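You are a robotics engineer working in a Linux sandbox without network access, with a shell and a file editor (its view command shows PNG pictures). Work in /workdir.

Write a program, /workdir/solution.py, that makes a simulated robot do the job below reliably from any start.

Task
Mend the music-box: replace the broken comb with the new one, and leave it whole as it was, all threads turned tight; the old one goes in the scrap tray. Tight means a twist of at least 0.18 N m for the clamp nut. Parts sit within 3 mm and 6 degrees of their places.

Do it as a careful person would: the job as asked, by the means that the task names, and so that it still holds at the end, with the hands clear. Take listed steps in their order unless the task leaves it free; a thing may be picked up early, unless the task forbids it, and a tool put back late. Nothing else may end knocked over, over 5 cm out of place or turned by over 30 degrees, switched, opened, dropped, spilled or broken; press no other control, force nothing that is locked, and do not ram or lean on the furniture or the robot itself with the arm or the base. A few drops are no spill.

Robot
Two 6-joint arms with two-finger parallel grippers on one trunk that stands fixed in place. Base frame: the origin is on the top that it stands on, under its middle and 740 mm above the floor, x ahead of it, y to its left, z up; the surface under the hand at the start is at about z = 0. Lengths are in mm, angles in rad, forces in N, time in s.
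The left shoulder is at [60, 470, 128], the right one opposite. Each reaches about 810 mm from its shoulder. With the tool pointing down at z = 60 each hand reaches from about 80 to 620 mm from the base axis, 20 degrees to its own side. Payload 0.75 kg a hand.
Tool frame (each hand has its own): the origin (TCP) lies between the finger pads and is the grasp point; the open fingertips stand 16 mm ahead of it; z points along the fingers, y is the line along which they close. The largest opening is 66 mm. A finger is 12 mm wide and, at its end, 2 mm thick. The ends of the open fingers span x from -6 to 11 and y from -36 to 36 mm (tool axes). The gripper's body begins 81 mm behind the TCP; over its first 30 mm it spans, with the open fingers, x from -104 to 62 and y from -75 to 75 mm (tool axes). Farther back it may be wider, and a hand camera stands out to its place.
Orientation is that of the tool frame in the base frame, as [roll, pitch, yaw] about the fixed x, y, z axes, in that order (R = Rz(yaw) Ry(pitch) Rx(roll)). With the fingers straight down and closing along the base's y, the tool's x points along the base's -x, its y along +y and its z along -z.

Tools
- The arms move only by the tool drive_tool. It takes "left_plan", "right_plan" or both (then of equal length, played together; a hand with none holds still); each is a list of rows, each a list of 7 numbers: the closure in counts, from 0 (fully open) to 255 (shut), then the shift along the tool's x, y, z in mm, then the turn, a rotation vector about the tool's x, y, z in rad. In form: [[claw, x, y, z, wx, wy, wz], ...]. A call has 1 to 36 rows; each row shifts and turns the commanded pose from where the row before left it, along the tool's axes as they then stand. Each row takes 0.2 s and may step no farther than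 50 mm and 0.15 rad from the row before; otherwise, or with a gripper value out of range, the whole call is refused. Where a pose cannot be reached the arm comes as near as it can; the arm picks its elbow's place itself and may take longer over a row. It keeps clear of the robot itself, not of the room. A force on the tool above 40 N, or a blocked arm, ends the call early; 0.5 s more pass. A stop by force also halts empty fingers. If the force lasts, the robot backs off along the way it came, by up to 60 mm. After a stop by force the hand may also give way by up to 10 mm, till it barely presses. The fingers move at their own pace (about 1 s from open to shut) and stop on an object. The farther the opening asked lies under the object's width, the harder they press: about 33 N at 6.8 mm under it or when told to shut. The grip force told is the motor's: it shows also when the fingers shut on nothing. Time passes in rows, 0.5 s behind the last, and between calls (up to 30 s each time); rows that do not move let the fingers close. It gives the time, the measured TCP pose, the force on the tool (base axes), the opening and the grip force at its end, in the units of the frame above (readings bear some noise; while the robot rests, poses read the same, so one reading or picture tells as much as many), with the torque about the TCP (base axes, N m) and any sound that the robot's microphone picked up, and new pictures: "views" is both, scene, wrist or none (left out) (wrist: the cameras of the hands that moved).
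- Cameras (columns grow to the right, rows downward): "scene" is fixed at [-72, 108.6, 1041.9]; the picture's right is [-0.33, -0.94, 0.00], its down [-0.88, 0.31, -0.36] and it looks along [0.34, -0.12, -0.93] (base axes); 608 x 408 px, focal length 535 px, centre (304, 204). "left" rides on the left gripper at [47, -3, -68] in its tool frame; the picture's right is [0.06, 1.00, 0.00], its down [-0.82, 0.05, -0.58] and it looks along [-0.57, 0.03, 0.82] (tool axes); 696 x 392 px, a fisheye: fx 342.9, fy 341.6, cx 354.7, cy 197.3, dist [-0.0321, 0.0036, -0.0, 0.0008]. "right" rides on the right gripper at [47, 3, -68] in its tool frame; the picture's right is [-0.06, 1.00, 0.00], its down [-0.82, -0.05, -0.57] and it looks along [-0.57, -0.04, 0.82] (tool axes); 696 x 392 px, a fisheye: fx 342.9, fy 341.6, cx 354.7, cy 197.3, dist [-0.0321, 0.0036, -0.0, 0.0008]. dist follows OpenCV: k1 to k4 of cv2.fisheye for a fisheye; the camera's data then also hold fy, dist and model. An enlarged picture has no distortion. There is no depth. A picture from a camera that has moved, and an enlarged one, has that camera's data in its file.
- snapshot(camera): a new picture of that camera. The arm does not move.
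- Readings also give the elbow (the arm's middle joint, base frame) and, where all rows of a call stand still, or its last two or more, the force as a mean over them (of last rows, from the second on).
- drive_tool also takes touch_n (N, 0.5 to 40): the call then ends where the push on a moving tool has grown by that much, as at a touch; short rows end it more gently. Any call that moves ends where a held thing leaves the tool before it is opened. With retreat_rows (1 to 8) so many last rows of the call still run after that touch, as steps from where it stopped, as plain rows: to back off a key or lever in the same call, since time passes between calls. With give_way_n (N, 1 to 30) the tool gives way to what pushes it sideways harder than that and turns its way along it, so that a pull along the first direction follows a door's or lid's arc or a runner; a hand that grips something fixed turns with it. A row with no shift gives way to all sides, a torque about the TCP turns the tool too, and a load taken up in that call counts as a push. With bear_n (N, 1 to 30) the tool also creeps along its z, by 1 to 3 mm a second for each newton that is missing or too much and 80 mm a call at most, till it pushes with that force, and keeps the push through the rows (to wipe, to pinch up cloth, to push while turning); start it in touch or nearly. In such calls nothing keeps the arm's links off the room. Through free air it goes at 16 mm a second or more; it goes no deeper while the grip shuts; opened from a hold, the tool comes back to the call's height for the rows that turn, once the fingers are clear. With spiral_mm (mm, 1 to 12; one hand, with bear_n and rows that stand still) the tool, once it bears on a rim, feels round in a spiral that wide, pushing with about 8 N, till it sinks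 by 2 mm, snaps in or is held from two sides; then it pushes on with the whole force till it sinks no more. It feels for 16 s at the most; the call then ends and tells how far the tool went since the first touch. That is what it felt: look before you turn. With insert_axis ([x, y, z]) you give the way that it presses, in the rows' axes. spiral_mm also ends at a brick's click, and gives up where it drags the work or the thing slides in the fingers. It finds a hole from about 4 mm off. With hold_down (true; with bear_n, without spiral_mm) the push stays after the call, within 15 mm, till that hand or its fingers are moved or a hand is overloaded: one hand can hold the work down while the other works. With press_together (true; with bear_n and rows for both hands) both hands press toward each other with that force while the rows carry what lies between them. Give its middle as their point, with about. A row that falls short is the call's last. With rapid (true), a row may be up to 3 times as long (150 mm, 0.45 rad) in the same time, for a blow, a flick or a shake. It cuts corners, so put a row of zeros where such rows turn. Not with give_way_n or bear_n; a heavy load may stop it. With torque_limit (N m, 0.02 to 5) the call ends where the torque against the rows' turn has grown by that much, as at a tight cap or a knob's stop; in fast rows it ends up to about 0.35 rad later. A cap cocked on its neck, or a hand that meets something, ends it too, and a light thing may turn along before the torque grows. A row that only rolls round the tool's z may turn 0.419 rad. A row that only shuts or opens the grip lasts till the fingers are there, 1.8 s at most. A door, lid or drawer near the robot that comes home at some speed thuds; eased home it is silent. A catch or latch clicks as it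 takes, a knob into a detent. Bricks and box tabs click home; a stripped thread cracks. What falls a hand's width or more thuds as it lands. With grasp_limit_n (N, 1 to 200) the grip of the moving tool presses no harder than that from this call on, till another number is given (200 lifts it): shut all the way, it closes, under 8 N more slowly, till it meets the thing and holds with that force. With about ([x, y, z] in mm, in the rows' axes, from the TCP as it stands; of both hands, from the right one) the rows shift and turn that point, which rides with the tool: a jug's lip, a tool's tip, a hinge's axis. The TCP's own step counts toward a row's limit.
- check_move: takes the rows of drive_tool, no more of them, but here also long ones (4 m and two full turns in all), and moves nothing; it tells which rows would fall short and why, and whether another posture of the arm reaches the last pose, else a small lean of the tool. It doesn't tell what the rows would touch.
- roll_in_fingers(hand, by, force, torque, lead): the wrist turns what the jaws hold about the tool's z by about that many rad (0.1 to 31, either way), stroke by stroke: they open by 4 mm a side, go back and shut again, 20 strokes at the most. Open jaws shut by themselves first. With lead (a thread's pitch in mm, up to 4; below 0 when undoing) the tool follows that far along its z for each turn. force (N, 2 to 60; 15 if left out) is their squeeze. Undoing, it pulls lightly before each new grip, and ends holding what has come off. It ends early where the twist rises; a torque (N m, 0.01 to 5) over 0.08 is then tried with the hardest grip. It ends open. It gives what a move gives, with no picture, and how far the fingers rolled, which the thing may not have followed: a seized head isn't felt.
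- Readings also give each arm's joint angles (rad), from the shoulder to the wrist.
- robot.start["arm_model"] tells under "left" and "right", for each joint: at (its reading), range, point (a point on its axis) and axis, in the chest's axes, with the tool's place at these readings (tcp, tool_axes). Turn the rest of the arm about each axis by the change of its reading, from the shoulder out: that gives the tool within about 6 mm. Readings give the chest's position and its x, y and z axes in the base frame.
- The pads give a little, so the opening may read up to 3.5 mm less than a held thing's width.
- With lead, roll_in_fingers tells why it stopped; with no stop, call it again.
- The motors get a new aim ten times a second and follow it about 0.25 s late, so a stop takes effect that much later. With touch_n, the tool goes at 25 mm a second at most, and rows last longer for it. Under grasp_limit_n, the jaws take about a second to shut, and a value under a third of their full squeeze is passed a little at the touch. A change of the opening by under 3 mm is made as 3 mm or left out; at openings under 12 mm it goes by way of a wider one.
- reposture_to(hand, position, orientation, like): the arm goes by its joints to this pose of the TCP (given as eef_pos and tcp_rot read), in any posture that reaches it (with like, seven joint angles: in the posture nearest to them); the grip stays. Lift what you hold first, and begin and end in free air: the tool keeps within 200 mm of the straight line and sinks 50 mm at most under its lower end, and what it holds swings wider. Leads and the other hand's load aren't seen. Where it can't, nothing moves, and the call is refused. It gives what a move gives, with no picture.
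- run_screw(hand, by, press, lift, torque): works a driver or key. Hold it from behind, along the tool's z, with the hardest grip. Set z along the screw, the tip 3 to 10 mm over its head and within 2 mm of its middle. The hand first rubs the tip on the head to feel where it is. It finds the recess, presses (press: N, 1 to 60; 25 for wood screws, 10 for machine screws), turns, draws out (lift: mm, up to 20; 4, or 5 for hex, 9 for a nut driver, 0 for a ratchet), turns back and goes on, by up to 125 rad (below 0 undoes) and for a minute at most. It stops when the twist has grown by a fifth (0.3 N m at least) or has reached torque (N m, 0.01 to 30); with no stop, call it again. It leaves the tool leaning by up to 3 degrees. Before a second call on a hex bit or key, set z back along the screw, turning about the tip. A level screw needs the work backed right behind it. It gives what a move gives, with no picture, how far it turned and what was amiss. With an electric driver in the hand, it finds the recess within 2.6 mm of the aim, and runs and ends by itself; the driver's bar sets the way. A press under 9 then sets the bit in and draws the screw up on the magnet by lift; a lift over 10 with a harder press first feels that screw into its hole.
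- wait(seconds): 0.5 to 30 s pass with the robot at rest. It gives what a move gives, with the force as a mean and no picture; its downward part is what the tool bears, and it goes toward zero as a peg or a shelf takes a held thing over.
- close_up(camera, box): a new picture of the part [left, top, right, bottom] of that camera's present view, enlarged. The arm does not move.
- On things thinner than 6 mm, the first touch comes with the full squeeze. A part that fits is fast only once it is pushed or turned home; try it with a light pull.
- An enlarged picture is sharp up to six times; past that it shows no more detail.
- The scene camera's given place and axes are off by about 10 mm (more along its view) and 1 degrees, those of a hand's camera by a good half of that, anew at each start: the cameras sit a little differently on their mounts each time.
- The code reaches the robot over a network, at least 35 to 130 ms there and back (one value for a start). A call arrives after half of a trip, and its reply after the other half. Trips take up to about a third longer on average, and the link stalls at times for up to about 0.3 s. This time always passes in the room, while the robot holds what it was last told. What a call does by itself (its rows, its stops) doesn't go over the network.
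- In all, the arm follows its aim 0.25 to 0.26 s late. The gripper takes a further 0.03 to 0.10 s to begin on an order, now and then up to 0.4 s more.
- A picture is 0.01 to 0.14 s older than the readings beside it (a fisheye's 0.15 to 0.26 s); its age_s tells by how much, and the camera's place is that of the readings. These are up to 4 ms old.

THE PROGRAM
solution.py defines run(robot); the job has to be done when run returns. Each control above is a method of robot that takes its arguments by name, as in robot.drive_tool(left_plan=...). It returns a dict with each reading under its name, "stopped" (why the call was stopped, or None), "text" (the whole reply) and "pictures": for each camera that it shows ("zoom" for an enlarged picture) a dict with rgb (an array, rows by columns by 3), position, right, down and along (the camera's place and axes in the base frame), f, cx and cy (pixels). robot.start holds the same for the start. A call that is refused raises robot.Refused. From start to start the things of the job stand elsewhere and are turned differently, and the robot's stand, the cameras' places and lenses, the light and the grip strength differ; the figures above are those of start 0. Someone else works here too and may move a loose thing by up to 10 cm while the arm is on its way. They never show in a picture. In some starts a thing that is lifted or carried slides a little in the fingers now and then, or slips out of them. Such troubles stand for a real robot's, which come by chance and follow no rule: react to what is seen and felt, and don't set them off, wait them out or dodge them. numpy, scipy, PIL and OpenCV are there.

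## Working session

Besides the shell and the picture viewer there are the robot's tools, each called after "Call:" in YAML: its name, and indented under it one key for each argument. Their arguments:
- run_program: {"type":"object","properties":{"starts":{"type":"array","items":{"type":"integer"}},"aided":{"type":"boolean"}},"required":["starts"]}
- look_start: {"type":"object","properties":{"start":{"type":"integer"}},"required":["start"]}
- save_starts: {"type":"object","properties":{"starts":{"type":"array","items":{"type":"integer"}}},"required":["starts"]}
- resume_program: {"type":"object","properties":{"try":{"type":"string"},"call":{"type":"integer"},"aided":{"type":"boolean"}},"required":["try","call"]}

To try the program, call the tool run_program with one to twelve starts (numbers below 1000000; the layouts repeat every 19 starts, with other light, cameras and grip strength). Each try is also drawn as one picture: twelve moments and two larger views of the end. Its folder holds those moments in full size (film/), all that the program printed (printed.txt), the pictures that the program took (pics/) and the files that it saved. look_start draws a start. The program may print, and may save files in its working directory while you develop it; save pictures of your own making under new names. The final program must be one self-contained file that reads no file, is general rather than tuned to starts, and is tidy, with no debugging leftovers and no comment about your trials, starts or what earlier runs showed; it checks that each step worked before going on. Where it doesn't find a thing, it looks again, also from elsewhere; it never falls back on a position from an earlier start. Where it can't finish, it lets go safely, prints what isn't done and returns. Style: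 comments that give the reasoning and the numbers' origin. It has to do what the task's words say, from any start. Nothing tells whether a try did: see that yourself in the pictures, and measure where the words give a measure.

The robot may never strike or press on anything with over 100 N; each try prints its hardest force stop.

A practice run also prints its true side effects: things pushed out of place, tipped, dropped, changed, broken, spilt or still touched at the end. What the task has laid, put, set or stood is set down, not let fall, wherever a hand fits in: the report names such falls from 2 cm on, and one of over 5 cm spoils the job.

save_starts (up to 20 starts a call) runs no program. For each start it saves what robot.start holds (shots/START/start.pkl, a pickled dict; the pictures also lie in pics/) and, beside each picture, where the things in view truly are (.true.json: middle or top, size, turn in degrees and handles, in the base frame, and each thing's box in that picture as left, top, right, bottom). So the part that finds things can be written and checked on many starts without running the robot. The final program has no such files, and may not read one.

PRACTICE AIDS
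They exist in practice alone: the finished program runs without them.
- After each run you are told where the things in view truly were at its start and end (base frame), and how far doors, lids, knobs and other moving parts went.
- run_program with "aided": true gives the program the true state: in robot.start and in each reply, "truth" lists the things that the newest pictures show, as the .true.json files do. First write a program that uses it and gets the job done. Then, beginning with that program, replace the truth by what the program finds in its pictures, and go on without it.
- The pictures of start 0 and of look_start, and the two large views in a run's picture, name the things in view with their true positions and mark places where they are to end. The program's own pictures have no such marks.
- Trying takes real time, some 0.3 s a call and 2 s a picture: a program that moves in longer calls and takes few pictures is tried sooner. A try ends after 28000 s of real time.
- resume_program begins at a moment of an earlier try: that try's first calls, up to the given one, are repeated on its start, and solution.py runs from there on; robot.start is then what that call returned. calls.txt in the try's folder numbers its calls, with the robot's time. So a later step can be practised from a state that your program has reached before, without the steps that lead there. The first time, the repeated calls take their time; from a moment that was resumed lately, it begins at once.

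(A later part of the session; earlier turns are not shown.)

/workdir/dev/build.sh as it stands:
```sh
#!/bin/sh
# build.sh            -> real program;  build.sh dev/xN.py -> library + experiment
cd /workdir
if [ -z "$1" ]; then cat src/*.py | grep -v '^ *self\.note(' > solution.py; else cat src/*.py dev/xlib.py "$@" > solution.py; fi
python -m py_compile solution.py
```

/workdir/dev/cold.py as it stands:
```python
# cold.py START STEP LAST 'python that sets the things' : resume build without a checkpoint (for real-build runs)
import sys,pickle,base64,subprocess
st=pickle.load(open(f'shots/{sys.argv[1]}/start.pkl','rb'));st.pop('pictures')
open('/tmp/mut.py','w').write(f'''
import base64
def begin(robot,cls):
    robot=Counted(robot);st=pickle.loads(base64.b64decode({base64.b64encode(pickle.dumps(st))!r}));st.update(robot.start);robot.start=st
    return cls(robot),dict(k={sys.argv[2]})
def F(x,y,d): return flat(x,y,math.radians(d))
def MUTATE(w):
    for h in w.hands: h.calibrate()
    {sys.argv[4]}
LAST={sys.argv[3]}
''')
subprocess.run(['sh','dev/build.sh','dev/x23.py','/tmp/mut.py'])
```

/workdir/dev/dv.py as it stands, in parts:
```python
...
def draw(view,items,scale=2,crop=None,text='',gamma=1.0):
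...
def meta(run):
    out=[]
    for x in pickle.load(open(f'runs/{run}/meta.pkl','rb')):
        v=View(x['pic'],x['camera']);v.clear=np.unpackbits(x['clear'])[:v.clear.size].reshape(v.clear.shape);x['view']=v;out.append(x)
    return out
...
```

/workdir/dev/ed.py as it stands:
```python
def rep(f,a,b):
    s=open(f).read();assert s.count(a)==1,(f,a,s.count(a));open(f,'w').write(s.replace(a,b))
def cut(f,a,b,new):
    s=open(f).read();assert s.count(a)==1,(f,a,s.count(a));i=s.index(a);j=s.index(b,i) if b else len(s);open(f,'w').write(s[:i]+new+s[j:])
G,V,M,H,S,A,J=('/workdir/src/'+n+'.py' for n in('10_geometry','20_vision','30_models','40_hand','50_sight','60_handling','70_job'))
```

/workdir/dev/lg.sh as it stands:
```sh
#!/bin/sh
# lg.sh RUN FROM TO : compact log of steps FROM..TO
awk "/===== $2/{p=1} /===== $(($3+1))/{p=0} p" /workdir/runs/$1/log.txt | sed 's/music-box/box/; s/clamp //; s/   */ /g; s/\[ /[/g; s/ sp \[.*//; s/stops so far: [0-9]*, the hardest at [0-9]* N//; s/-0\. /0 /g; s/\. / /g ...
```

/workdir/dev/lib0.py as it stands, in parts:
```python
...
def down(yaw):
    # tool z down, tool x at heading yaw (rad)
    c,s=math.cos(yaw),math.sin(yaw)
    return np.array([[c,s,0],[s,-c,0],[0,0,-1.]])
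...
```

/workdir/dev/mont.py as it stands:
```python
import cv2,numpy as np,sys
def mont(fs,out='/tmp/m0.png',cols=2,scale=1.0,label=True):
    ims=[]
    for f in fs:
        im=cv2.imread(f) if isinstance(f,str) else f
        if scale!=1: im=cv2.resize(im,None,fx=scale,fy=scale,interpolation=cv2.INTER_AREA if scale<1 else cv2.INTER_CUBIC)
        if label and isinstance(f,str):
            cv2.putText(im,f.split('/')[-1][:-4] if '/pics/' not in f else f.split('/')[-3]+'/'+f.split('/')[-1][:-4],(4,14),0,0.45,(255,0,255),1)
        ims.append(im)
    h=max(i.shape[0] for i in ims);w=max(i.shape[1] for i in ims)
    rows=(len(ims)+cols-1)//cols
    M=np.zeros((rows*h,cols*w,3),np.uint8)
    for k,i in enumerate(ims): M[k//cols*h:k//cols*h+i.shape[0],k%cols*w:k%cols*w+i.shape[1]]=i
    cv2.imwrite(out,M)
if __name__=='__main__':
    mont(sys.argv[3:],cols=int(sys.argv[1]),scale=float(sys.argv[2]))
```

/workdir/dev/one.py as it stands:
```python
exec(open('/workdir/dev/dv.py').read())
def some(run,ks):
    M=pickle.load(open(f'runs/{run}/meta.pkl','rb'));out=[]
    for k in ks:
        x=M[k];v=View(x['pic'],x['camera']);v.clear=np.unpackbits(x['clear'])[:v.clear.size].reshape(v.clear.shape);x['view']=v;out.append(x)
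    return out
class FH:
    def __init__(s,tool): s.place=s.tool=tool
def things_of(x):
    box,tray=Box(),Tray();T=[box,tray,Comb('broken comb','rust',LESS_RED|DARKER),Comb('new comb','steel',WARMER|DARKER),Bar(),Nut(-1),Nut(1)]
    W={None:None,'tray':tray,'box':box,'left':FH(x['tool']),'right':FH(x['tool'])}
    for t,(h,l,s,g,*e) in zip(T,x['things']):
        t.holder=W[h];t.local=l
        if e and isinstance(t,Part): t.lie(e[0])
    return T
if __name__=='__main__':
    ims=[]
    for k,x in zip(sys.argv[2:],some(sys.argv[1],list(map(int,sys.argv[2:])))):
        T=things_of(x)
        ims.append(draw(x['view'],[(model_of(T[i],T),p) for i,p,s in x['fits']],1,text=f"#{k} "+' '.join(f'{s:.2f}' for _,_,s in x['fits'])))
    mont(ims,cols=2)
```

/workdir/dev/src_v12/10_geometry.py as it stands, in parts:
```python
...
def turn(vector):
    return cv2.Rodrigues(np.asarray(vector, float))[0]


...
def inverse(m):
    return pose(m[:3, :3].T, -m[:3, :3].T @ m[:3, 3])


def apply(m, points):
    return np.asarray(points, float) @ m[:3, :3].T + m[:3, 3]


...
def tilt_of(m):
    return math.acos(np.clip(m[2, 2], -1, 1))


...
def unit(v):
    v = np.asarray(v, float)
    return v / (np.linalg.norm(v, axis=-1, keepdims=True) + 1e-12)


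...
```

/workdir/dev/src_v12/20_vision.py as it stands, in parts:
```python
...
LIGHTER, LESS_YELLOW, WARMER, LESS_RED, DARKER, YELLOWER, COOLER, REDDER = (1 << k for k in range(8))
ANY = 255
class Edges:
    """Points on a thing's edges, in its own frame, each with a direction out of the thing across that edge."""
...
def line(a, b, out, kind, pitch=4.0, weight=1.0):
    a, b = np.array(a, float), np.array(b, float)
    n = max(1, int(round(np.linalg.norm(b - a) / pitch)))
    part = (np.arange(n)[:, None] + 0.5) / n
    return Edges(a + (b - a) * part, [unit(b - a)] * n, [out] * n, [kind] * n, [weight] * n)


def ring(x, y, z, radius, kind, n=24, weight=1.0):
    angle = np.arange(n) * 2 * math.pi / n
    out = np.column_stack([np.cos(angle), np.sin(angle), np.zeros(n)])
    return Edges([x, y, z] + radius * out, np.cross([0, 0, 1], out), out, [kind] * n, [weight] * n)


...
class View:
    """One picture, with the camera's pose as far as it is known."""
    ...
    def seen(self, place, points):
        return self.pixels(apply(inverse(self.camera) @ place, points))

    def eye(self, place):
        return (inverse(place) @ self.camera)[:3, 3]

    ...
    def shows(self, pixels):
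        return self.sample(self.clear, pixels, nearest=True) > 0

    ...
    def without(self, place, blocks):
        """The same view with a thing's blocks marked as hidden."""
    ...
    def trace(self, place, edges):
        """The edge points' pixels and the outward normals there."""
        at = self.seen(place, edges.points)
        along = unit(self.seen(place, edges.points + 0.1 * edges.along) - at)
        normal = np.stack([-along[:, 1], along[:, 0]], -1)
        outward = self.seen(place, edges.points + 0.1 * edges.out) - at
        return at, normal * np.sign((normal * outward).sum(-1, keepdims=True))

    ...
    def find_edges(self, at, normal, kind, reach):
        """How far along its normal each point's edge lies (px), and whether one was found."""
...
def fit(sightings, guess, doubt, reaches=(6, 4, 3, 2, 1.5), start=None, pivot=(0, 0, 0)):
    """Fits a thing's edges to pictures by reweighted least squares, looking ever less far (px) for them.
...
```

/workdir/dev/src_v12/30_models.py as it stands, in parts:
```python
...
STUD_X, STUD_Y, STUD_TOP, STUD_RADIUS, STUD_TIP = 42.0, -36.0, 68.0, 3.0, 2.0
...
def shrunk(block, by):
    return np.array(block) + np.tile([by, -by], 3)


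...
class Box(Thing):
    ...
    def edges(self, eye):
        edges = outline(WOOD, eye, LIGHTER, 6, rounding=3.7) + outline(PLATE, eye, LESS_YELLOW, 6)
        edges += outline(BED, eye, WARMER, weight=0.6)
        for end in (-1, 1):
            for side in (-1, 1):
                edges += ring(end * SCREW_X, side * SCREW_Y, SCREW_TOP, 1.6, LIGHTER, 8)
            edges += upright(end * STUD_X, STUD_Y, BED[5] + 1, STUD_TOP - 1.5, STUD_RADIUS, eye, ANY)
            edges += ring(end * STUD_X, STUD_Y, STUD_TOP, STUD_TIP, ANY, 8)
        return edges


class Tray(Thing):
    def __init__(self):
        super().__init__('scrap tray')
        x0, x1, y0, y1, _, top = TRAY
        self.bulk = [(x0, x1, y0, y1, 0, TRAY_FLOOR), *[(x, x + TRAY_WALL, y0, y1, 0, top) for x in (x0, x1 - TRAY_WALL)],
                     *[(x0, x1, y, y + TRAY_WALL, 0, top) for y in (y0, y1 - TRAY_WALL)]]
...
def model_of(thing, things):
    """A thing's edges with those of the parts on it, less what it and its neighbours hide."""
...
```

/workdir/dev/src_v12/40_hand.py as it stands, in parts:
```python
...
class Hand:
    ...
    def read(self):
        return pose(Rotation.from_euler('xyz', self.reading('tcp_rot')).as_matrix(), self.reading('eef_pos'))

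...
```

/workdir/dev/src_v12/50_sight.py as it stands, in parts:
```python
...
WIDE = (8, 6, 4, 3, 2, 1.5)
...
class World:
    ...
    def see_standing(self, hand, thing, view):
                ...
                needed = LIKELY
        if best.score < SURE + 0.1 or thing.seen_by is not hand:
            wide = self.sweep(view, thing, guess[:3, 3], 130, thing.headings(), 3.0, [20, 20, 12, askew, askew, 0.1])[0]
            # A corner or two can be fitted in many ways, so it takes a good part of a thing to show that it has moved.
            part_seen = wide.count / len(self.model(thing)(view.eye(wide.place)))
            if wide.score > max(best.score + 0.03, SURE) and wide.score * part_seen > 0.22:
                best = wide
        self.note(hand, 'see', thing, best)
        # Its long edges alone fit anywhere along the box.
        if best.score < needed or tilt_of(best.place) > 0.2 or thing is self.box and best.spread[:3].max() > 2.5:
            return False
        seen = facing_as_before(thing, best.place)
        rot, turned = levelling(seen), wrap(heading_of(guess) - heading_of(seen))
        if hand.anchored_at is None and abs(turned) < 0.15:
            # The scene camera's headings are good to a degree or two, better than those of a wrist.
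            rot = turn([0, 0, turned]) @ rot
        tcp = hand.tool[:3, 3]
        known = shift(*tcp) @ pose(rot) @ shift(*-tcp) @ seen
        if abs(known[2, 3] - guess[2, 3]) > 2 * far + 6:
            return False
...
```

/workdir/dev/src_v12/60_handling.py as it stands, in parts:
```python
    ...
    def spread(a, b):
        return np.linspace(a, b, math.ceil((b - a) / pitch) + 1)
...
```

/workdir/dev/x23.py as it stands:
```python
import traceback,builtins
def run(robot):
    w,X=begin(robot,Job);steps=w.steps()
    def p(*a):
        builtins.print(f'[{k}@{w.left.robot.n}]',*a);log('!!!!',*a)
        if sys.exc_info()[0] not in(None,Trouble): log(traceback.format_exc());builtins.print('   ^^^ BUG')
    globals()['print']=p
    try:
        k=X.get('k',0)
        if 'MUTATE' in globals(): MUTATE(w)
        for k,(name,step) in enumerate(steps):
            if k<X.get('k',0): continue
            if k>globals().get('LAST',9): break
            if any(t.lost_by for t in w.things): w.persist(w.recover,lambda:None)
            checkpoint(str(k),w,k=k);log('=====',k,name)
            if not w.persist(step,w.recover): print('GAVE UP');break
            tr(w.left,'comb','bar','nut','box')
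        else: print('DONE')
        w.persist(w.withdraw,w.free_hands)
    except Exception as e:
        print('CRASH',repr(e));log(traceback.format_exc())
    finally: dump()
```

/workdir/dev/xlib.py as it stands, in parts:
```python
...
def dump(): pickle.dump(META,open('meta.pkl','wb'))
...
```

```bash
cd /workdir && sed -n 1,60p src/30_models.py; sed -n '/^def model_of/,$p' src/30_models.py; sed -n '/^class Comb/,/^class Bar/p' src/30_models.py
```

```text
# ---------------------------------------------------------------- shapes
# Sizes were measured in enlarged pictures. Each thing's frame has its origin under its middle and x along its length.
# On the box, y points from the studs to the cylinder. A block is (x0, x1, y0, y1, z0, z1).

WOOD = (-149.3, 149.3, -79.3, 79.3, 0.4, 21.2)
PLATE = (-134.3, 134.3, -67.0, 67.0, 22.0, 26.2)
BED = (-61.8, 61.8, -48.9, -22.3, 26.2, 42.0)
WORKS = [(-116, 73, 17, 64, 27, 70), (-126, 120, 31, 53, 27, 62), (88, 126, 32, 52, 62, 82)]
STUDS = [(-45.0, -39.0, -39.0, -33.0, 42.0, 68.0), (39.0, 45.0, -39.0, -33.0, 42.0, 68.0)]
SCREW_X, SCREW_Y, SCREW_TOP = 125.8, 58.1, 29.0
STUD_X, STUD_Y, STUD_TOP, STUD_RADIUS, STUD_TIP = 42.0, -36.0, 68.0, 3.0, 2.0
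HOLE_RADIUS, COMB_HOLE_Y = 3.55, -21.0
TRAY, TRAY_FLOOR, TRAY_WALL = (-90.0, 90.0, -65.0, 65.0, 0.0, 25.0), 4.0, 6.0
BAR, BAR_ON_EDGE = (-60.0, 60.0, -11.0, 11.0, 0.0, 7.8), (-60.0, 60.0, -3.9, 3.9, 0.0, 22.0)
NUT_RADIUS, NUT_HEIGHT, NUT_HOLE = 13.05, 14.0, 3.16
HUB_RADIUS, HUB_HEIGHT = 7.0, 5.0
COMB_BACK = (-59.9, 59.9, -33.75, -8.0, 0.0, 10.0)
COMB_TEETH = (-58.15, 58.15, -12.0, 34.75, 7.0, 9.45)

# Where the parts belong on the box.
COMB_SEAT = shift(0, -15, 42)
BAR_SEAT = shift(0, STUD_Y, 52)
NUT_SEATS = {end: shift(end * STUD_X, STUD_Y, 60) for end in (-1, 1)}
# The nuts wait on the bare plate beside the bed, out of the fingers' way.
NUT_RESTS = {end: shift(end * 96, STUD_Y, PLATE[5]) for end in (-1, 1)}

# A finger's outline as its camera sees it, from the front of its root round the tip to the back of its root.
# Tool frame, y counted from the finger's inner face.
FINGER = np.array([[15.3, 18.1, -20], [8.4, 1.45, 16], [8.4, -0.1, 16], [-1.5, -0.1, 16], [-14.2, 3.4, -18]])
TIP = 16.0
# The gripper's body meets the table when the hand slants by 48 degrees one way or 60 the other. A quarter turn
# from this slant stays 8 degrees short of both.
SLANT = math.radians(39)


def finger_corners(gap, sign):
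    return (FINGER + [0, gap / 2, 0]) * [1, sign, 1]


def finger_edges(gap):
    edges = Edges()
    for sign in (-1, 1):
        a, b, c, d, e = finger_corners(gap, sign)
        edges += line(a, b, [1, sign, 0], LIGHTER, 3) + line(b, c, [1, 0, 1], LIGHTER)
        edges += line(c, d, [0, -sign, 0], LIGHTER, 1.7) + line(d, e, [0, -sign, 0], LIGHTER, 2)
    return edges


def shrunk(block, by):
    return np.array(block) + np.tile([by, -by], 3)


class Thing:
    """A rigid thing. It stands on the table, or its holder (the box, the tray, a hand) carries it.

    edges(eye) gives its edges as seen from a point in its own frame. Its blocks hide edges behind them; its bulk is
    what a hand has to keep clear of.
    """
def model_of(thing, things):
    """A thing's edges with those of the parts on it, less what it and its neighbours hide."""
    root = thing.holder if isinstance(thing.holder, Thing) else thing
    family = [(other, other.local if other.holder is thing else inverse(thing.place) @ other.place)
              for other in things if other is not thing and root in (other, other.holder) and not other.lost_by]
    # A nut's edges already leave out what it hides of itself.
    family += [] if isinstance(thing, Nut) else [(thing, np.eye(4))]

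    def model(eye):
        edges = thing.edges(eye)
        for part, place in family:
            if part.holder is thing:
                # Parts have play on their studs, so they count for less.
                edges += part.edges(apply(inverse(place), eye)).moved(place, 0.4)
        hidden = np.zeros(len(edges), bool)
        for part, place in family:
            back = inverse(place @ Comb.ladder if part.is_ladder else place)
            hidden |= behind(apply(back, edges.points), apply(back, eye), [shrunk(block, 0.8) for block in part.blocks])
        return edges[~hidden]
    return model
class Comb(Part):
    """At 68 mm a comb is too wide for the jaws. But its back stands out 2 mm beyond the teeth at each end, and there it
    can be pinched, with one finger's slanting flank right up against the teeth's plate.

    If it falls on the studs' tips, it can stay there like a ladder, with its teeth on the box's plate. That is
    posture 1. Its frame then stays level, where it would lie if its back were let down.
    """

    blocks = [COMB_BACK, COMB_TEETH]
    # Its colour bears a fit out, and its teeth may be hidden under the cylinder.
    convincing = 0.5
    # The studs' tips are 42 mm over the plate, which makes a ladder 43 degrees steep or a little more.
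    ladder = twist([0, COMB_TEETH[3], 0, -0.83, 0, 0]) @ shift(0, -COMB_TEETH[3], -COMB_TEETH[4])

    def __init__(self, name, shade, kind):
        super().__init__(name, COMB_SEAT, [], 0, [1.5, 1.5, 0.7, 0.06, 0.06, 0.05])
        self.shade, self.kind = shade, kind
        self.lie(0)

    def lie(self, posture):
        self.posture, self.is_ladder = posture, posture == 1
        if self.is_ladder:
            # It is pinched from behind, by the faces of its back. A slant to the side can keep the wrist off the trunk.
            back = self.ladder @ twist([0, -31, 5, math.pi / 2, 0, 0])
            self.grips = [back @ end_grip(end, 0, 0, 0, lean) for end in (-1, 1) for lean in (-0.35, 0, 0.35)]
            self.width, self.bulk = 9.0, [(*COMB_BACK[:2], -12, COMB_TEETH[3], 0, 56)]
        else:
            self.grips = [end_grip(end, 62.7, COMB_HOLE_Y, TIP + 1.0, 0.04) for end in (-1, 1)]
            self.width, self.bulk = 24.5, self.blocks

    def has_its_colour(self, view, place):
        """A ladder's top mirrors the brass, but its rear face shows the true colour."""
        if self.is_ladder:
            return view.shade(place @ self.ladder, lattice((54, 0, 2), (6, 1, 2)) + [0, COMB_BACK[2], 5]) == self.shade
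        return view.shade(place, lattice((54, 8, 0), (6, 4, 1)) + [0, COMB_HOLE_Y, COMB_BACK[5]]) == self.shade

    def edges(self, eye):
        """The rim of its top. Its sides mirror what lies around them, so they make no edges."""
        (_, length, rear, step, _, top), (_, span, _, front, _, teeth) = self.blocks
        kind = self.kind | (REDDER if self.lost_by or isinstance(self.holder, Tray) else 0)
        edges = line([1 - length, rear, top], [length - 1, rear, top], [0, -1, 0], kind, 3)
        edges += line([1 - span, front, teeth], [span - 1, front, teeth], [0, 1, 0], kind, 5)
        for end in (-1, 1):
            edges += line([end * length, rear + 1, top], [end * length, step - 1, top], [end, 0, 0], kind, 2)
            edges += line([end * span, step + 1, teeth], [end * span, front - 1, teeth], [end, 0, 0], kind, 4)
        if self.is_ladder:
            edges.kind |= LIGHTER
            edges += line([1 - length, rear, 0], [length - 1, rear, 0], [0, -1, -1], kind, 3)
            return (edges + self.holes(COMB_HOLE_Y, top)).moved(self.ladder)
        if isinstance(self.holder, Thing) and not self.on_studs:
            # Leaning away from the lamp, it can be darker than what shows behind it.
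            edges.kind[((eye - edges.points) * edges.out).sum(1) < 0] |= LIGHTER
        return edges + self.holes(COMB_HOLE_Y, top)


class Bar(Part):
```

```bash
cd /workdir && cat dev/dv.py | head -60; sed -n '/def _note/,/^def /p;/note *=/p' dev/xlib.py | head -60; ls -la runs/059_start110/meta.pkl
```

```text
import sys,glob,pickle,json
sys.path.insert(0,'/workdir/dev')
for _f in sorted(glob.glob('/workdir/src/*.py')): exec(compile(open(_f).read(),_f,'exec'))
from mont import mont
np.set_printoptions(precision=2,suppress=True,linewidth=200)
def load(f):
    c=json.load(open(f[:-4]+'.json'));c['rgb']=cv2.imread(f)[...,::-1].copy();return c
def metas():
    for f in sorted(glob.glob('runs/009_start*/meta.pkl')):
        yield int(f.split('start')[1].split('/')[0]),pickle.load(open(f,'rb'))
def draw(view,items,scale=2,crop=None,text='',gamma=1.0):
    im=view.picture['rgb'][...,::-1].copy()
    if gamma!=1: im=(255*(im/255.)**gamma).astype(np.uint8)
    im[view.clear==0]=im[view.clear==0]*.8+np.array([40,0,0])
    im=cv2.resize(im,None,fx=scale,fy=scale,interpolation=cv2.INTER_CUBIC)
    for model,place in items:
        e=model(view.eye(place))
        if not len(e): continue
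        at,n=view.trace(place,e);off,fd=view.find_edges(at,n,e.kind,1.5);sh=view.shows(at)
        for u,o,f,s in zip(at,off,fd,sh):
            if s: cv2.circle(im,tuple(int(round(v*16)) for v in (u+.5)*scale-.5),int(16*max(1,scale*.6)),(0,255,0) if f and abs(o)<1 else (255,0,255),-1,cv2.LINE_AA,4)
    if crop: im=im[int(crop[1]*scale):int(crop[3]*scale),int(crop[0]*scale):int(crop[2]*scale)].copy()
    cv2.putText(im,text,(4,16),0,.5,(255,0,0),2)
    return im
def true_place(T,name,k=0):
    t=T[name][k];return flat(t['centre'][0],t['centre'][1],math.radians(t['yaw']),t['foot_top_z'][0])
def meta(run):
    out=[]
    for x in pickle.load(open(f'runs/{run}/meta.pkl','rb')):
        v=View(x['pic'],x['camera']);v.clear=np.unpackbits(x['clear'])[:v.clear.size].reshape(v.clear.shape);x['view']=v;out.append(x)
    return out
def six(m): return np.r_[m[:3,3],turn_vector(m)*57.3]
def mkthings(comb='old',bar=True,nuts=(-1,1),parked=()):
    box=Thing('box',box_edges,[BED,*WORKS]);box.local=np.eye(4);T=[box]
    if comb:
        c=Thing('comb',functools.partial(comb_edges,LESS_RED|DARKER if comb=='old' else WARMER|DARKER),[COMB_BACK,COMB_TEETH]);c.give(box,COMB_SEAT);T.append(c)
    if bar:
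        c=Thing('bar',bar_edges,[BAR]);c.give(box,BAR_SEAT);T.append(c)
    for e in nuts:
        c=Thing('nut',nut_edges,[NUT]);c.give(box,NUT_SEATS[e]);T.append(c)
    return T

def getp(k):
    return globals()[k] if isinstance(k,str) else globals()[k[0]][k[1]]
def setp(k,v):
    if isinstance(k,str): globals()[k]=v;return
    b=list(globals()[k[0]]);b[k[1]]=v
    if len(k)>2: b[k[2]]=-v
    globals()[k[0]]=tuple(b)
def bundle(items,free,reaches=(3,2,1.5,1.5),doubt=(20,20,20,.06,.06,.06)):
    """items: [views,model,place]; dims are module constants"""
    nud=np.diag([.01]*3+[1e-4]*3);nf=len(free)
    for reach in reaches:
        H=np.eye(nf)*.05;g=np.zeros(nf);keep=[];tot=good=0;ss=[]
        for vs,m,p in items:
            R=[]
            for v in vs:
                eye=v.eye(p);e0=m(eye);sel=v.shows(v.seen(p,e0.points));e=e0[sel]
                if len(e)<5: continue
                at,n=v.trace(p,e);off,fd=v.find_edges(at,n,e.kind,reach)
def _note(w,h,tag,t,f):
    if tag=='fallen':
        META[-1]['things']=state(w);META[-1]['fallen']=(w.things.index(t),f[:8]);META[-1]['box']=w.box.place
        log(f'  #{len(META)-1} fallen {h.side[0]} {t.name}',*[f'| {s:.2f} p{k} {p[:3,3].round(0)} h{heading_of(p)*57.3:.0f} t{tilt_of(p)*57.3:.0f}' for s,k,p in f[:3]]);tr(h,t.name.split()[-1]);return
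    if not isinstance(f,Fit):
        log(f'  {tag} {t.name}',f if tag!='nestle' and tag!='down' else f*[1,1,1,57,57,57],'F',h.reading('force'),'T',h.reading('wrist_torque'),'z',round(h.tool[2,3],1));return
    META[-1]['things']=state(w);META[-1]['fits'].append((w.things.index(t),f.place,f.score))
    head=f'  #{len(META)-1} t={h.readings["time"]:.0f} {tag} {h.side[0]} {t.name} {f.score:.2f} n={f.count}'
    if tag=='held':
        g=min(t.grips+([t.turning_grip()] if isinstance(t,Nut) else []),key=lambda g:np.linalg.norm(six(g@t.local)))
        log(head,six(inverse(g)@inverse(f.place)@h.tool).round(1),'gap',h.gap)
    elif tag=='fallen': log(head,six(f.place).round(1));tr(h,t.name.split()[-1])
    elif tag=='part': log(head,six(inverse(w.box.place@t.seat)@f.place).round(1))
    else: log(head,'d',diff(inverse(f.place)@h.tool,inverse(t.place)@h.tool).round(1),'tcp',(inverse(f.place)@h.tool)[:3,3].round(1),'sp',(f.spread[:3]).round(2))
World.note=_note
World.note=_note

World.left=property(lambda w:w.hands[0]);World.right=property(lambda w:w.hands[1])
-rw-r--r-- 1 agent agent 104228282 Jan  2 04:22 runs/059_start110/meta.pkl
```

```bash
cd /workdir && cat > dev/cy_make.py <<'EOF'
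exec(open('dev/one.py').read().split("if __name__")[0])
out=[]
for run in sorted(glob.glob('runs/058_*')+glob.glob('runs/059_*'))+['runs/081_start159']:
    M=pickle.load(open(run+'/meta.pkl','rb'));n={}
    for k,x in enumerate(M):
        f=[f for f in x['fits'] if f[0]==0]
        if not f or 'things' not in x: continue
        load=[i for i,t in enumerate(x['things']) if t[0] in('left','right')]
        key=load[0] if load else -1
        if key==4 and x['things'][3][0]!='box' or key==2: continue
        n[key]=n.get(key,0)+1
        if key==-1 and (n[key]%9!=2 or n[key]>40) or key in(5,6) and n[key]%4!=1 or key==3 and n[key]>3 or key==4 and n[key]>(9 if '159' in run else 4): continue
        out.append(dict(x,run=run[5:],k=k,key=key,box=f[0][1],score=f[0][2]))
    del M
pickle.dump(out,open('/tmp/cy.pkl','wb'));from collections import Counter;print(Counter(x['key'] for x in out))
EOF
python dev/cy_make.py; ls -la /tmp/cy.pkl
cat > dev/cy1.py <<'EOF'
exec(open('dev/one.py').read().split("if __name__")[0])
D=pickle.load(open('/tmp/cy.pkl','rb'))
def V(x):
    v=View(x['pic'],x['camera']);v.clear=np.unpackbits(x['clear'])[:v.clear.size].reshape(v.clear.shape);return v
def cyl(eye,y,z,r,x0=-55,x1=55,kind=ANY,sides=(1,)):
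    to=eye[1:]-[y,z];a=math.atan2(to[1],to[0]);b=math.acos(r/np.linalg.norm(to));e=Edges()
    for s in sides:
        out=np.array([0,math.cos(a-s*b),math.sin(a-s*b)]);e+=line([x0,y,z]+r*out,[x1,y,z]+r*out,out,kind,5)
    return e
if __name__=='__main__':
    ims=[]
    for x in [x for x in D if x['key']==-1 and x['score']>.7][::11][:8]:
        ims.append(draw(V(x),[(lambda eye:cyl(eye,42,49,22,sides=(1,-1)),x['box'])],1,text=x['run']))
    mont(ims,cols=2)
EOF
python dev/cy1.py
```

```text
Counter({-1: 102, 4: 93, 5: 69, 6: 69, 3: 63})
-rw-r--r-- 1 agent agent 338508910 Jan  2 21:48 /tmp/cy.pkl
```

View /tmp/m0.png

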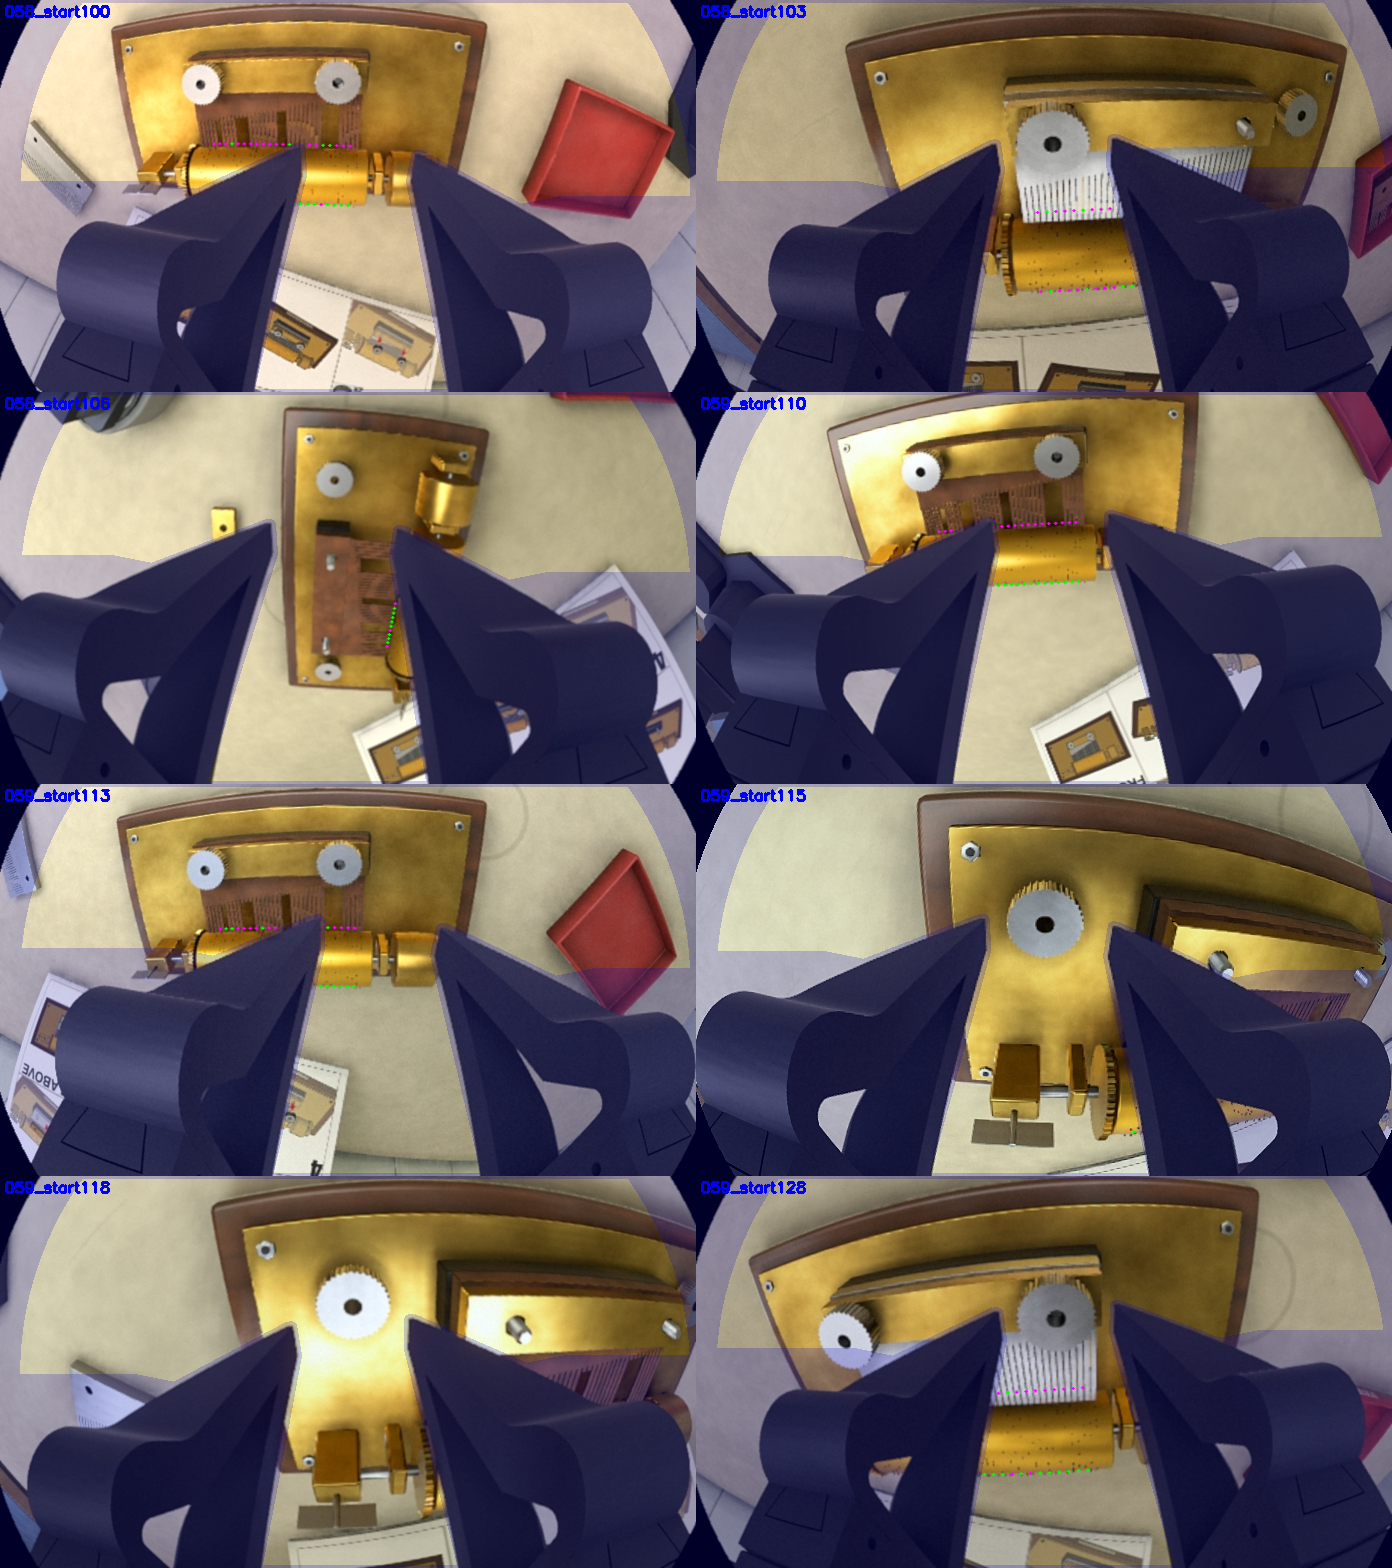

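```bash
cd /workdir && cat > dev/cy2.py <<'EOF'
exec(open('dev/cy1.py').read().split("if __name__=='__main__':\n    ims=[]\n    for x in [x")[0])
G=[x for x in D if x['key'] in(-1,3,5,6) and x['score']>.68]
Vs=[(V(x),x) for x in G[::2]]
p=np.array([42,49,22.])
for reach in (5,3,2.5):
    A=[];b=[];tot=0;per=[]
    for v,x in Vs:
        eye=v.eye(x['box']);e=cyl(eye,*p,kind=LESS_YELLOW);sel=v.shows(v.seen(x['box'],e.points))
        if sel.sum()<6: continue
        at,n=v.trace(x['box'],e[sel]);off,fd=v.find_edges(at,n,e[sel].kind,reach);tot+=sel.sum()
        S=np.column_stack([((v.seen(x['box'],cyl(eye,*(p+d)).points[sel])-at)*n).sum(1)/.1 for d in np.eye(3)*.1])
        A+=list(S[fd]);b+=list(off[fd])
        if fd.sum()>3: per.append((x['key'],np.median(off[fd]/S[fd,2]),fd.mean(),eye[1],eye[2]))
    A=np.array(A);b=np.array(b);st=np.linalg.solve(A.T@A+np.eye(3)*3,A.T@b);p+=st;print(p,len(b),tot,np.std(b-A@st))
per=np.array(per)
for k in(-1,3,5,6):
    q=per[per[:,0]==k];print(k,len(q),q[:,1].mean().round(2),q[:,1].std().round(2),q[:,2].mean().round(2))
EOF
python dev/cy2.py
```

```text
[43.05 48.16 21.95] 628 630 0.9845970371387172
[43.12 48.21 21.86] 628 631 0.9194908083110085
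[43.18 48.29 21.76] 625 631 0.8788467760674693
-1 22 -0.1 0.34 0.99
3 2 0.64 0.23 0.83
5 21 -0.05 0.36 1.0
6 19 -0.04 0.27 0.99
```

```bash
cd /workdir && sed -n '/^class Thing/,/^class Box/p' src/30_models.py
```

```text
class Thing:
    """A rigid thing. It stands on the table, or its holder (the box, the tray, a hand) carries it.

    edges(eye) gives its edges as seen from a point in its own frame. Its blocks hide edges behind them; its bulk is
    what a hand has to keep clear of.
    """

    blocks = ()
    # How far it may have been turned since a hand last saw it, and the steps in which that is searched (degrees).
    swing, stride = 40, 5
    postures, is_ladder = (0,), False

    def __init__(self, name):
        self.name, self.bulk, self.posture = name, self.blocks, 0
        self.holder, self.local, self.seen_by, self.lost_by = None, None, None, None

    def lie(self, posture):
        self.posture = posture

    def has_its_colour(self, view, place):
        """A large thing is known well enough by its edges."""
        return True

    @property
    def known(self):
        return self.local is not None and not self.lost_by and (not isinstance(self.holder, Thing) or self.holder.known)

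    @property
    def place(self):
        return self.local if self.holder is None else self.holder.place @ self.local

    @place.setter
    def place(self, place):
        self.local = place if self.holder is None else inverse(self.holder.place) @ place

    def headings(self):
        """The headings at which it has to be looked for."""
        swing = self.swing if self.seen_by or not self.swing else 180
        return heading_of(self.place) + np.radians(range(-swing, swing + 1, self.stride))

    def give(self, holder, local=None):
        """Passes it to another holder, where it is or at that holder's given spot."""
        place = self.place if local is None else None
        self.holder, self.local = holder, local
        if local is None:
            self.place = place


class Box(Thing):
```

```bash
cd /workdir && python - <<'EOF'
exec(open('dev/ed.py').read())
rep(M,'''WORKS = [(-116, 73, 17, 64, 27, 70), (-126, 120, 31, 53, 27, 62), (88, 126, 32, 52, 62, 82)]
''','''WORKS = [(-116, 73, 17, 43, 27, 70), (-116, 73, 40, 64, 27, 54), (-126, 120, 31, 53, 27, 62), (88, 126, 32, 52, 62, 82)]
CYLINDER, CYLINDER_RADIUS = np.array([0, 43.2, 48.3]), 21.8
''')
rep(M,'''            edges += ring(end * STUD_X, STUD_Y, STUD_TOP, STUD_TIP, ANY, 8)
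        return edges
''','''            edges += ring(end * STUD_X, STUD_Y, STUD_TOP, STUD_TIP, ANY, 8)
        sight = (eye - CYLINDER) * [0, 1, 1]
        if sight[1] < 0 and sight[2] > CYLINDER_RADIUS:
            # From over the studs the cylinder hides the box's far side, so its own outline has to stand in for that.
            out = turn([-math.acos(CYLINDER_RADIUS / np.linalg.norm(sight)), 0, 0]) @ unit(sight)
            crest = CYLINDER + CYLINDER_RADIUS * out
            edges += line(crest - [55, 0, 0], crest + [55, 0, 0], out, LESS_YELLOW, 5)
        return edges
''')
EOF
grep -n "WORKS" src/*.py | cut -c1-120
cat > dev/cy3.py <<'EOF'
exec(open('dev/cy1.py').read().split("if __name__=='__main__':\n    ims=[]\n    for x in [x")[0])
R={}
for x in D:
    v=V(x);T=things_of(x);o=[]
    for t in T:
        if isinstance(t.holder,FH): v=v.without(t.place,[shrunk(b,-1.5) for b in t.blocks])
    T[0].local=x['box'];m=model_of(T[0],T);pivot=apply(inverse(x['box']),x['tool'][:3,3])
    def old(eye):
        e=m(eye);return e[np.abs(np.linalg.norm((e.points-CYLINDER)[:,1:],axis=1)-21.8)>1e-6]
    for mm in(old,m):
        f=fit([(v,mm)],x['box'],[6,6,6,.028,.028,.038],WIDE,None,pivot);o+=[f.score,*f.spread[:3],*(apply(inverse(f.place),x['tool'][:3,3])-pivot)]
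    R.setdefault(x['key'],[]).append(o)
    if '159' in x['run']: print(x['k'],np.round(o,2))
for k,r in R.items():
    r=np.array(r);print(k,len(r),'score',r[:,[0,7]].mean(0),'p90 spread old',np.percentile(r[:,1:4],90,axis=0),'new',np.percentile(r[:,8:11],90,axis=0),'max new',r[:,8:11].max(0))
    print('   rms move from logged: old',np.sqrt((r[:,4:7]**2).mean(0)),'new',np.sqrt((r[:,11:14]**2).mean(0)),'mean new',r[:,11:14].mean(0),'min dscore',(r[:,7]-r[:,0]).min().round(2))
EOF
python dev/cy3.py
```

```text
src/30_models.py:10:WORKS = [(-116, 73, 17, 43, 27, 70), (-116, 73, 40, 64, 27, 54), (-126, 120, 31, 53, 27, 62), (88, 1
src/30_models.py:105:    blocks = [BED, *WORKS]
10 [ 0.52  0.41  2.7   1.48  0.23 -1.26  0.76  0.52  0.41  2.7   1.48  0.23 -1.26  0.76]
11 [ 0.81  1.    1.71  0.32 -2.43 -0.34 -0.17  0.81  1.    1.71  0.32 -2.43 -0.34 -0.17]
12 [ 0.67  0.79  1.41  2.98 -0.17 -0.75 -1.05  0.75  0.32  1.25  0.31 -0.06 -0.77 -0.17]
13 [ 0.82  0.65  1.61  0.28 -3.56 -0.7  -0.29  0.82  0.65  1.61  0.28 -3.56 -0.7  -0.29]
14 [ 0.42  0.97  3.24  3.99 -4.85  0.34  2.34  0.53  0.37  2.83  0.33 -5.73 -0.23 -0.41]
15 [ 0.79  0.4   0.95  0.27 -2.1   1.09 -0.12  0.79  0.4   0.95  0.27 -2.1   1.09 -0.12]
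16 [ 0.58  0.97  3.24  3.77 -0.11 -0.05 -0.37  0.65  0.33  2.8   0.34 -0.47 -0.62 -1.91]
17 [ 0.76  0.49  1.44  0.27 -1.67 -0.12  0.19  0.76  0.49  1.44  0.27 -1.67 -0.12  0.19]
18 [ 0.65  0.81  3.25  3.88 -0.08  0.32  0.06  0.66  0.32  3.01  0.42 -0.91 -0.68 -5.01]
-1 102 score [0.76 0.76] p90 spread old [0.27 0.44 0.36] new [0.27 0.44 0.32] max new [3.   1.21 1.87]
   rms move from logged: old [0.13 0.08 0.13] new [0.15 0.18 0.23] mean new [ 0.01 -0.   -0.01] min dscore -0.04
5 69 score [0.79 0.79] p90 spread old [0.21 0.17 0.15] new [0.21 0.16 0.15] max new [0.23 0.22 0.2 ]
   rms move from logged: old [0.04 0.04 0.01] new [0.05 0.1  0.04] mean new [ 0.    0.01 -0.  ] min dscore -0.02
6 69 score [0.81 0.81] p90 spread old [0.22 0.16 0.14] new [0.22 0.15 0.14] max new [0.27 0.17 0.18]
   rms move from logged: old [0.11 0.1  0.04] new [0.13 0.1  0.05] mean new [-0.02 -0.01  0.01] min dscore -0.03
3 63 score [0.78 0.77] p90 spread old [1.04 0.7  1.14] new [0.83 0.61 0.73] max new [0.99 0.85 0.99]
   rms move from logged: old [0.84 0.29 0.64] new [0.86 0.38 0.89] mean new [ 0.09  0.06 -0.08] min dscore -0.05
4 93 score [0.61 0.63] p90 spread old [0.76 1.52 2.19] new [0.42 1.43 0.54] max new [1.05 3.01 2.27]
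   rms move from logged: old [1.09 1.38 2.83] new [1.01 1.06 2.19] mean new [-0.29 -0.21  0.07] min dscore -0.09
```

```bash
cd /workdir && python - <<'EOF'
exec(open('dev/ed.py').read())
rep(S,'''        # Its long edges alone fit anywhere along the box.
        if best.score < needed or tilt_of(best.place) > 0.2 or thing is self.box and best.spread[:3].max() > 2.5:
            return False
''','''        # Its long edges alone fit anywhere along the box. Across it, 4 mm will do: that gets better on the way down.
        vague = thing is self.box and np.any(best.spread[:3] > (2.5, 4, 2.5))
        if best.score < needed or tilt_of(best.place) > 0.2 or vague:
            return False
''')
EOF
python dev/cold.py 159 6 6 "$(cat /tmp/set159.txt)"
```

```text
(no output)
```

Call:
resume_program:
  try: "078_start159"
  call: 408
  aided: true

```text
start 159: the program ran to its end; ended at 811 s after 100 calls; force stops 0; side effects: none; picture: runs/082_start159/film.png
truly, at the start (base frame, mm): musical box middle [241.0, 16.0, 40.0], turned -115.0 degrees; new comb middle [289.0, -271.0, 5.0], turned -109.0 degrees; clamp bar middle [208.0, 32.0, 56.0], turned -115.0 degrees; clamp nut middle [226.0, 70.0, 67.0], turned -115.0 degrees; clamp nut middle [191.0, -6.0, 67.0], turned -115.0 degrees; broken comb middle [228.0, 23.0, 47.0], turned -115.0 degrees; scrap tray inside top [280.0, 338.0, 4.0], turned -96.0 degrees; leaflet middle [532.0, 56.0, 133.0], turned -99.0 degrees; scrap tray middle [280.0, 338.0, 13.0], turned -96.0 degrees
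truly, at the end (base frame, mm): musical box middle [241.0, 16.0, 40.0], turned -115.0 degrees; new comb middle [228.0, 21.0, 47.0], turned -115.0 degrees; clamp bar middle [153.0, 162.0, 11.0], turned -105.0 degrees; clamp nut middle [250.0, 118.0, 33.0], turned -14.0 degrees; clamp nut middle [168.0, -55.0, 33.0], turned 166.0 degrees; broken comb middle [279.0, 345.0, 9.0], turned 84.0 degrees; scrap tray inside top [280.0, 338.0, 4.0], turned -96.0 degrees; scrap tray middle [280.0, 338.0, 13.0], turned -96.0 degrees
[6@35] Trouble: the clamp bar has slipped out of the left hand.
[6@97] Trouble: the clamp bar does not lie flat.
[6@97] GAVE UP
```

```bash
cd /workdir && sh dev/lg.sh 082_start159 6 6 | cut -c1-150 | head -50
```

```text
===== 6 put back the bar
 #4 t=646 see l bar 0.86 n=114 d [61 -3 5.1 5.3 2.5 -179.4] tcp [33 -0.3 155.4]
 #5 t=650 see l bar 0.83 n=104 d [-1.9 -1.9 -1.7 -0.3 -0.4 -0.5] tcp [-26 -0.7 61.8]
 #6 t=654 see l bar 0.74 n=99 d [-0.2 -0.7 -1 0 -0.1 0 ] tcp [-28.6 -2.9 32.3]
 #7 t=658 see l bar 0.79 n=106 d [0.4 0.1 0 0 0 -0.1] tcp [-26.2 0.1 30.4]
 down bar [-1.21 0.85 -1.09 0.27 0.21 -0.08] F [0.2 -0.5 7.8] T [0.37 0.12 -0.02] z 19.1
 #8 t=663 held l bar 0.80 n=95 [-0.7 0.2 0.1 1 -0.1 0.6] gap 21.4
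 unhook bar [-124.87 -140.05 1.41 -40.9 -138.02 0.73 0.59] F [-0.2 -0.8 -4.7] T [-0.05 -0.11 -0.02] z 19.2
 #9 t=666 held l bar 0.77 n=92 [-0.7 0.1 0.2 0.6 -0.2 0.4] gap 21.4
 [35 drive_tool] stopped in row 5 (left hand): the held thing left the tool; CP is now the measured one
!!!! Trouble: the bar has slipped out of the left hand.
 #10 t=675 see l box 0.78 n=483 d [-9 1.8 -1.7 0.5 -1.1 -0.4] tcp [-117.9 -106.5 197.6]
 #10 fallen l bar | 0.88 p1 [146 157 1.] h76 t1 | 0.87 p1 [146 156 1.] h-104 t1 | 0.73 p1 [151 177 1.] h76 t1
 #11 t=681 see l box 0.62 n=346 d [0.7 -0.6 0.4 -0.1 -0.1 -0.3] tcp [-116.6 -140.7 115.8]
 #11 fallen l bar | 0.55 p1 [147 157 0.] h76 t1 | 0.54 p1 [147 157 0.] h-104 t1 | 0.43 p1 [151 171 1.] h76 t1
 #12 t=687 see l box 0.65 n=364 d [-0.1 0.2 3.8 -0.5 0.7 0.3] tcp [-177.1 -130.3 202.3]
 #12 fallen l bar | 0.54 p0 [187 49 17.] h-115 t18 | 0.54 p0 [187 49 17.] h65 t18 | 0.50 p0 [190 80 31.] h67 t8
 #13 t=693 see l box 0.78 n=298 d [-0.7 -1.4 -5.2 1.4 -0.9 0 ] tcp [-40.4 -58.5 129.5]
 #13 fallen l bar | 0.56 p0 [193 59 58.] h66 t1 | 0.56 p0 [193 59 58.] h-114 t1 | 0.56 p0 [184 39 58.] h66 t0
 #14 t=697 see l box 0.77 n=354 d [-0.5 0 -0.4 0 0 0.2] tcp [-54.1 -78.5 191.2]
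 #14 fallen l bar | 0.56 p0 [177 15 18.] h65 t2 | 0.56 p0 [177 15 18.] h-115 t2 | 0.56 p0 [185 32 18.] h-115 t2
 #15 t=703 see l box 0.78 n=247 d [-0.1 0.3 1 0.1 0 0.1] tcp [-4.6 -58.1 138.3]
 #15 fallen l bar | 0.60 p0 [181 33 59.] h-115 t1 | 0.60 p0 [181 33 59.] h66 t1 | 0.58 p0 [180 31 59.] h66 t1
 #16 t=708 see l box 0.75 n=341 d [-0.6 0 -1.7 0.2 0 -0.4] tcp [-89.5 -173 192.3]
 #16 fallen l bar | 0.44 p0 [252 137 61.] h-24 t0 | 0.43 p0 [252 137 62.] h156 t1 | 0.43 p0 [272 129 34.] h156 t4
 #17 t=714 see l box 0.75 n=511 d [0.9 -4.2 1.1 0.3 0.1 0.3] tcp [-144.8 -42.5 176.8]
 #17 fallen l bar
 #18 t=728 see r box 0.00 n=0 d [0 0 0 0 0 0.] tcp [6.8 170.3 202.1]
 #18 fallen r bar | 0.60 p1 [455 -72 4.] h-101 t0 | 0.60 p1 [455 -72 4.] h79 t0
 #19 t=734 see r box 0.00 n=0 d [0 0 0 0 0 0.] tcp [1.6 179.9 111.3]
 #19 fallen r bar | 0.61 p1 [458 -75 4.] h-100 t0 | 0.61 p1 [458 -75 4.] h80 t0 | 0.60 p1 [455 -91 3.] h80 t0
 [74 drive_tool] stopped in row 20 (right hand): TOUCH; CP now lies on the row's line, as far along as the tool got
 #20 t=761 see r box 0.74 n=336 d [8.7 6.5 0 -2.6 0.8 2.1] tcp [24.8 189.9 199.1]
 #20 fallen r bar
 #21 t=767 see r box 0.80 n=379 d [0.4 -1 1.1 0.1 0.1 0 ] tcp [13.6 145 207 ]
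 #21 fallen r bar
 #22 t=773 see r box 0.76 n=275 d [-1.7 1.6 -2.1 -0.3 -0.4 -0.1] tcp [82.9 220 198.2]
 #22 fallen r bar
 #23 t=779 see r box 0.80 n=392 d [3.8 0.3 -0.1 -0.2 0.6 0 ] tcp [27.4 187.4 210.5]
 #23 fallen r bar
 #24 t=795 see l box 0.75 n=484 d [-1.3 6.9 3.9 -1.4 0 -0.1] tcp [-47.4 -163.7 203.9]
 #24 fallen l bar | 0.86 p1 [143 157 2.] h76 t0 | 0.86 p1 [143 157 2.] h-104 t0 | 0.57 p0 [185 41 13.] h-116 t8
 #25 t=802 see l box 0.61 n=330 d [2 -1.2 -2.5 0.3 0.4 -0.3] tcp [-94.9 -168.1 108.7]
 #25 fallen l bar | 0.84 p1 [147 158 -0.] h76 t0 | 0.84 p1 [147 158 -0.] h-104 t0 | 0.84 p1 [147 158 -0.] h-104 t0
!!!! Trouble: the bar does not lie flat.
!!!! GAVE UP
```

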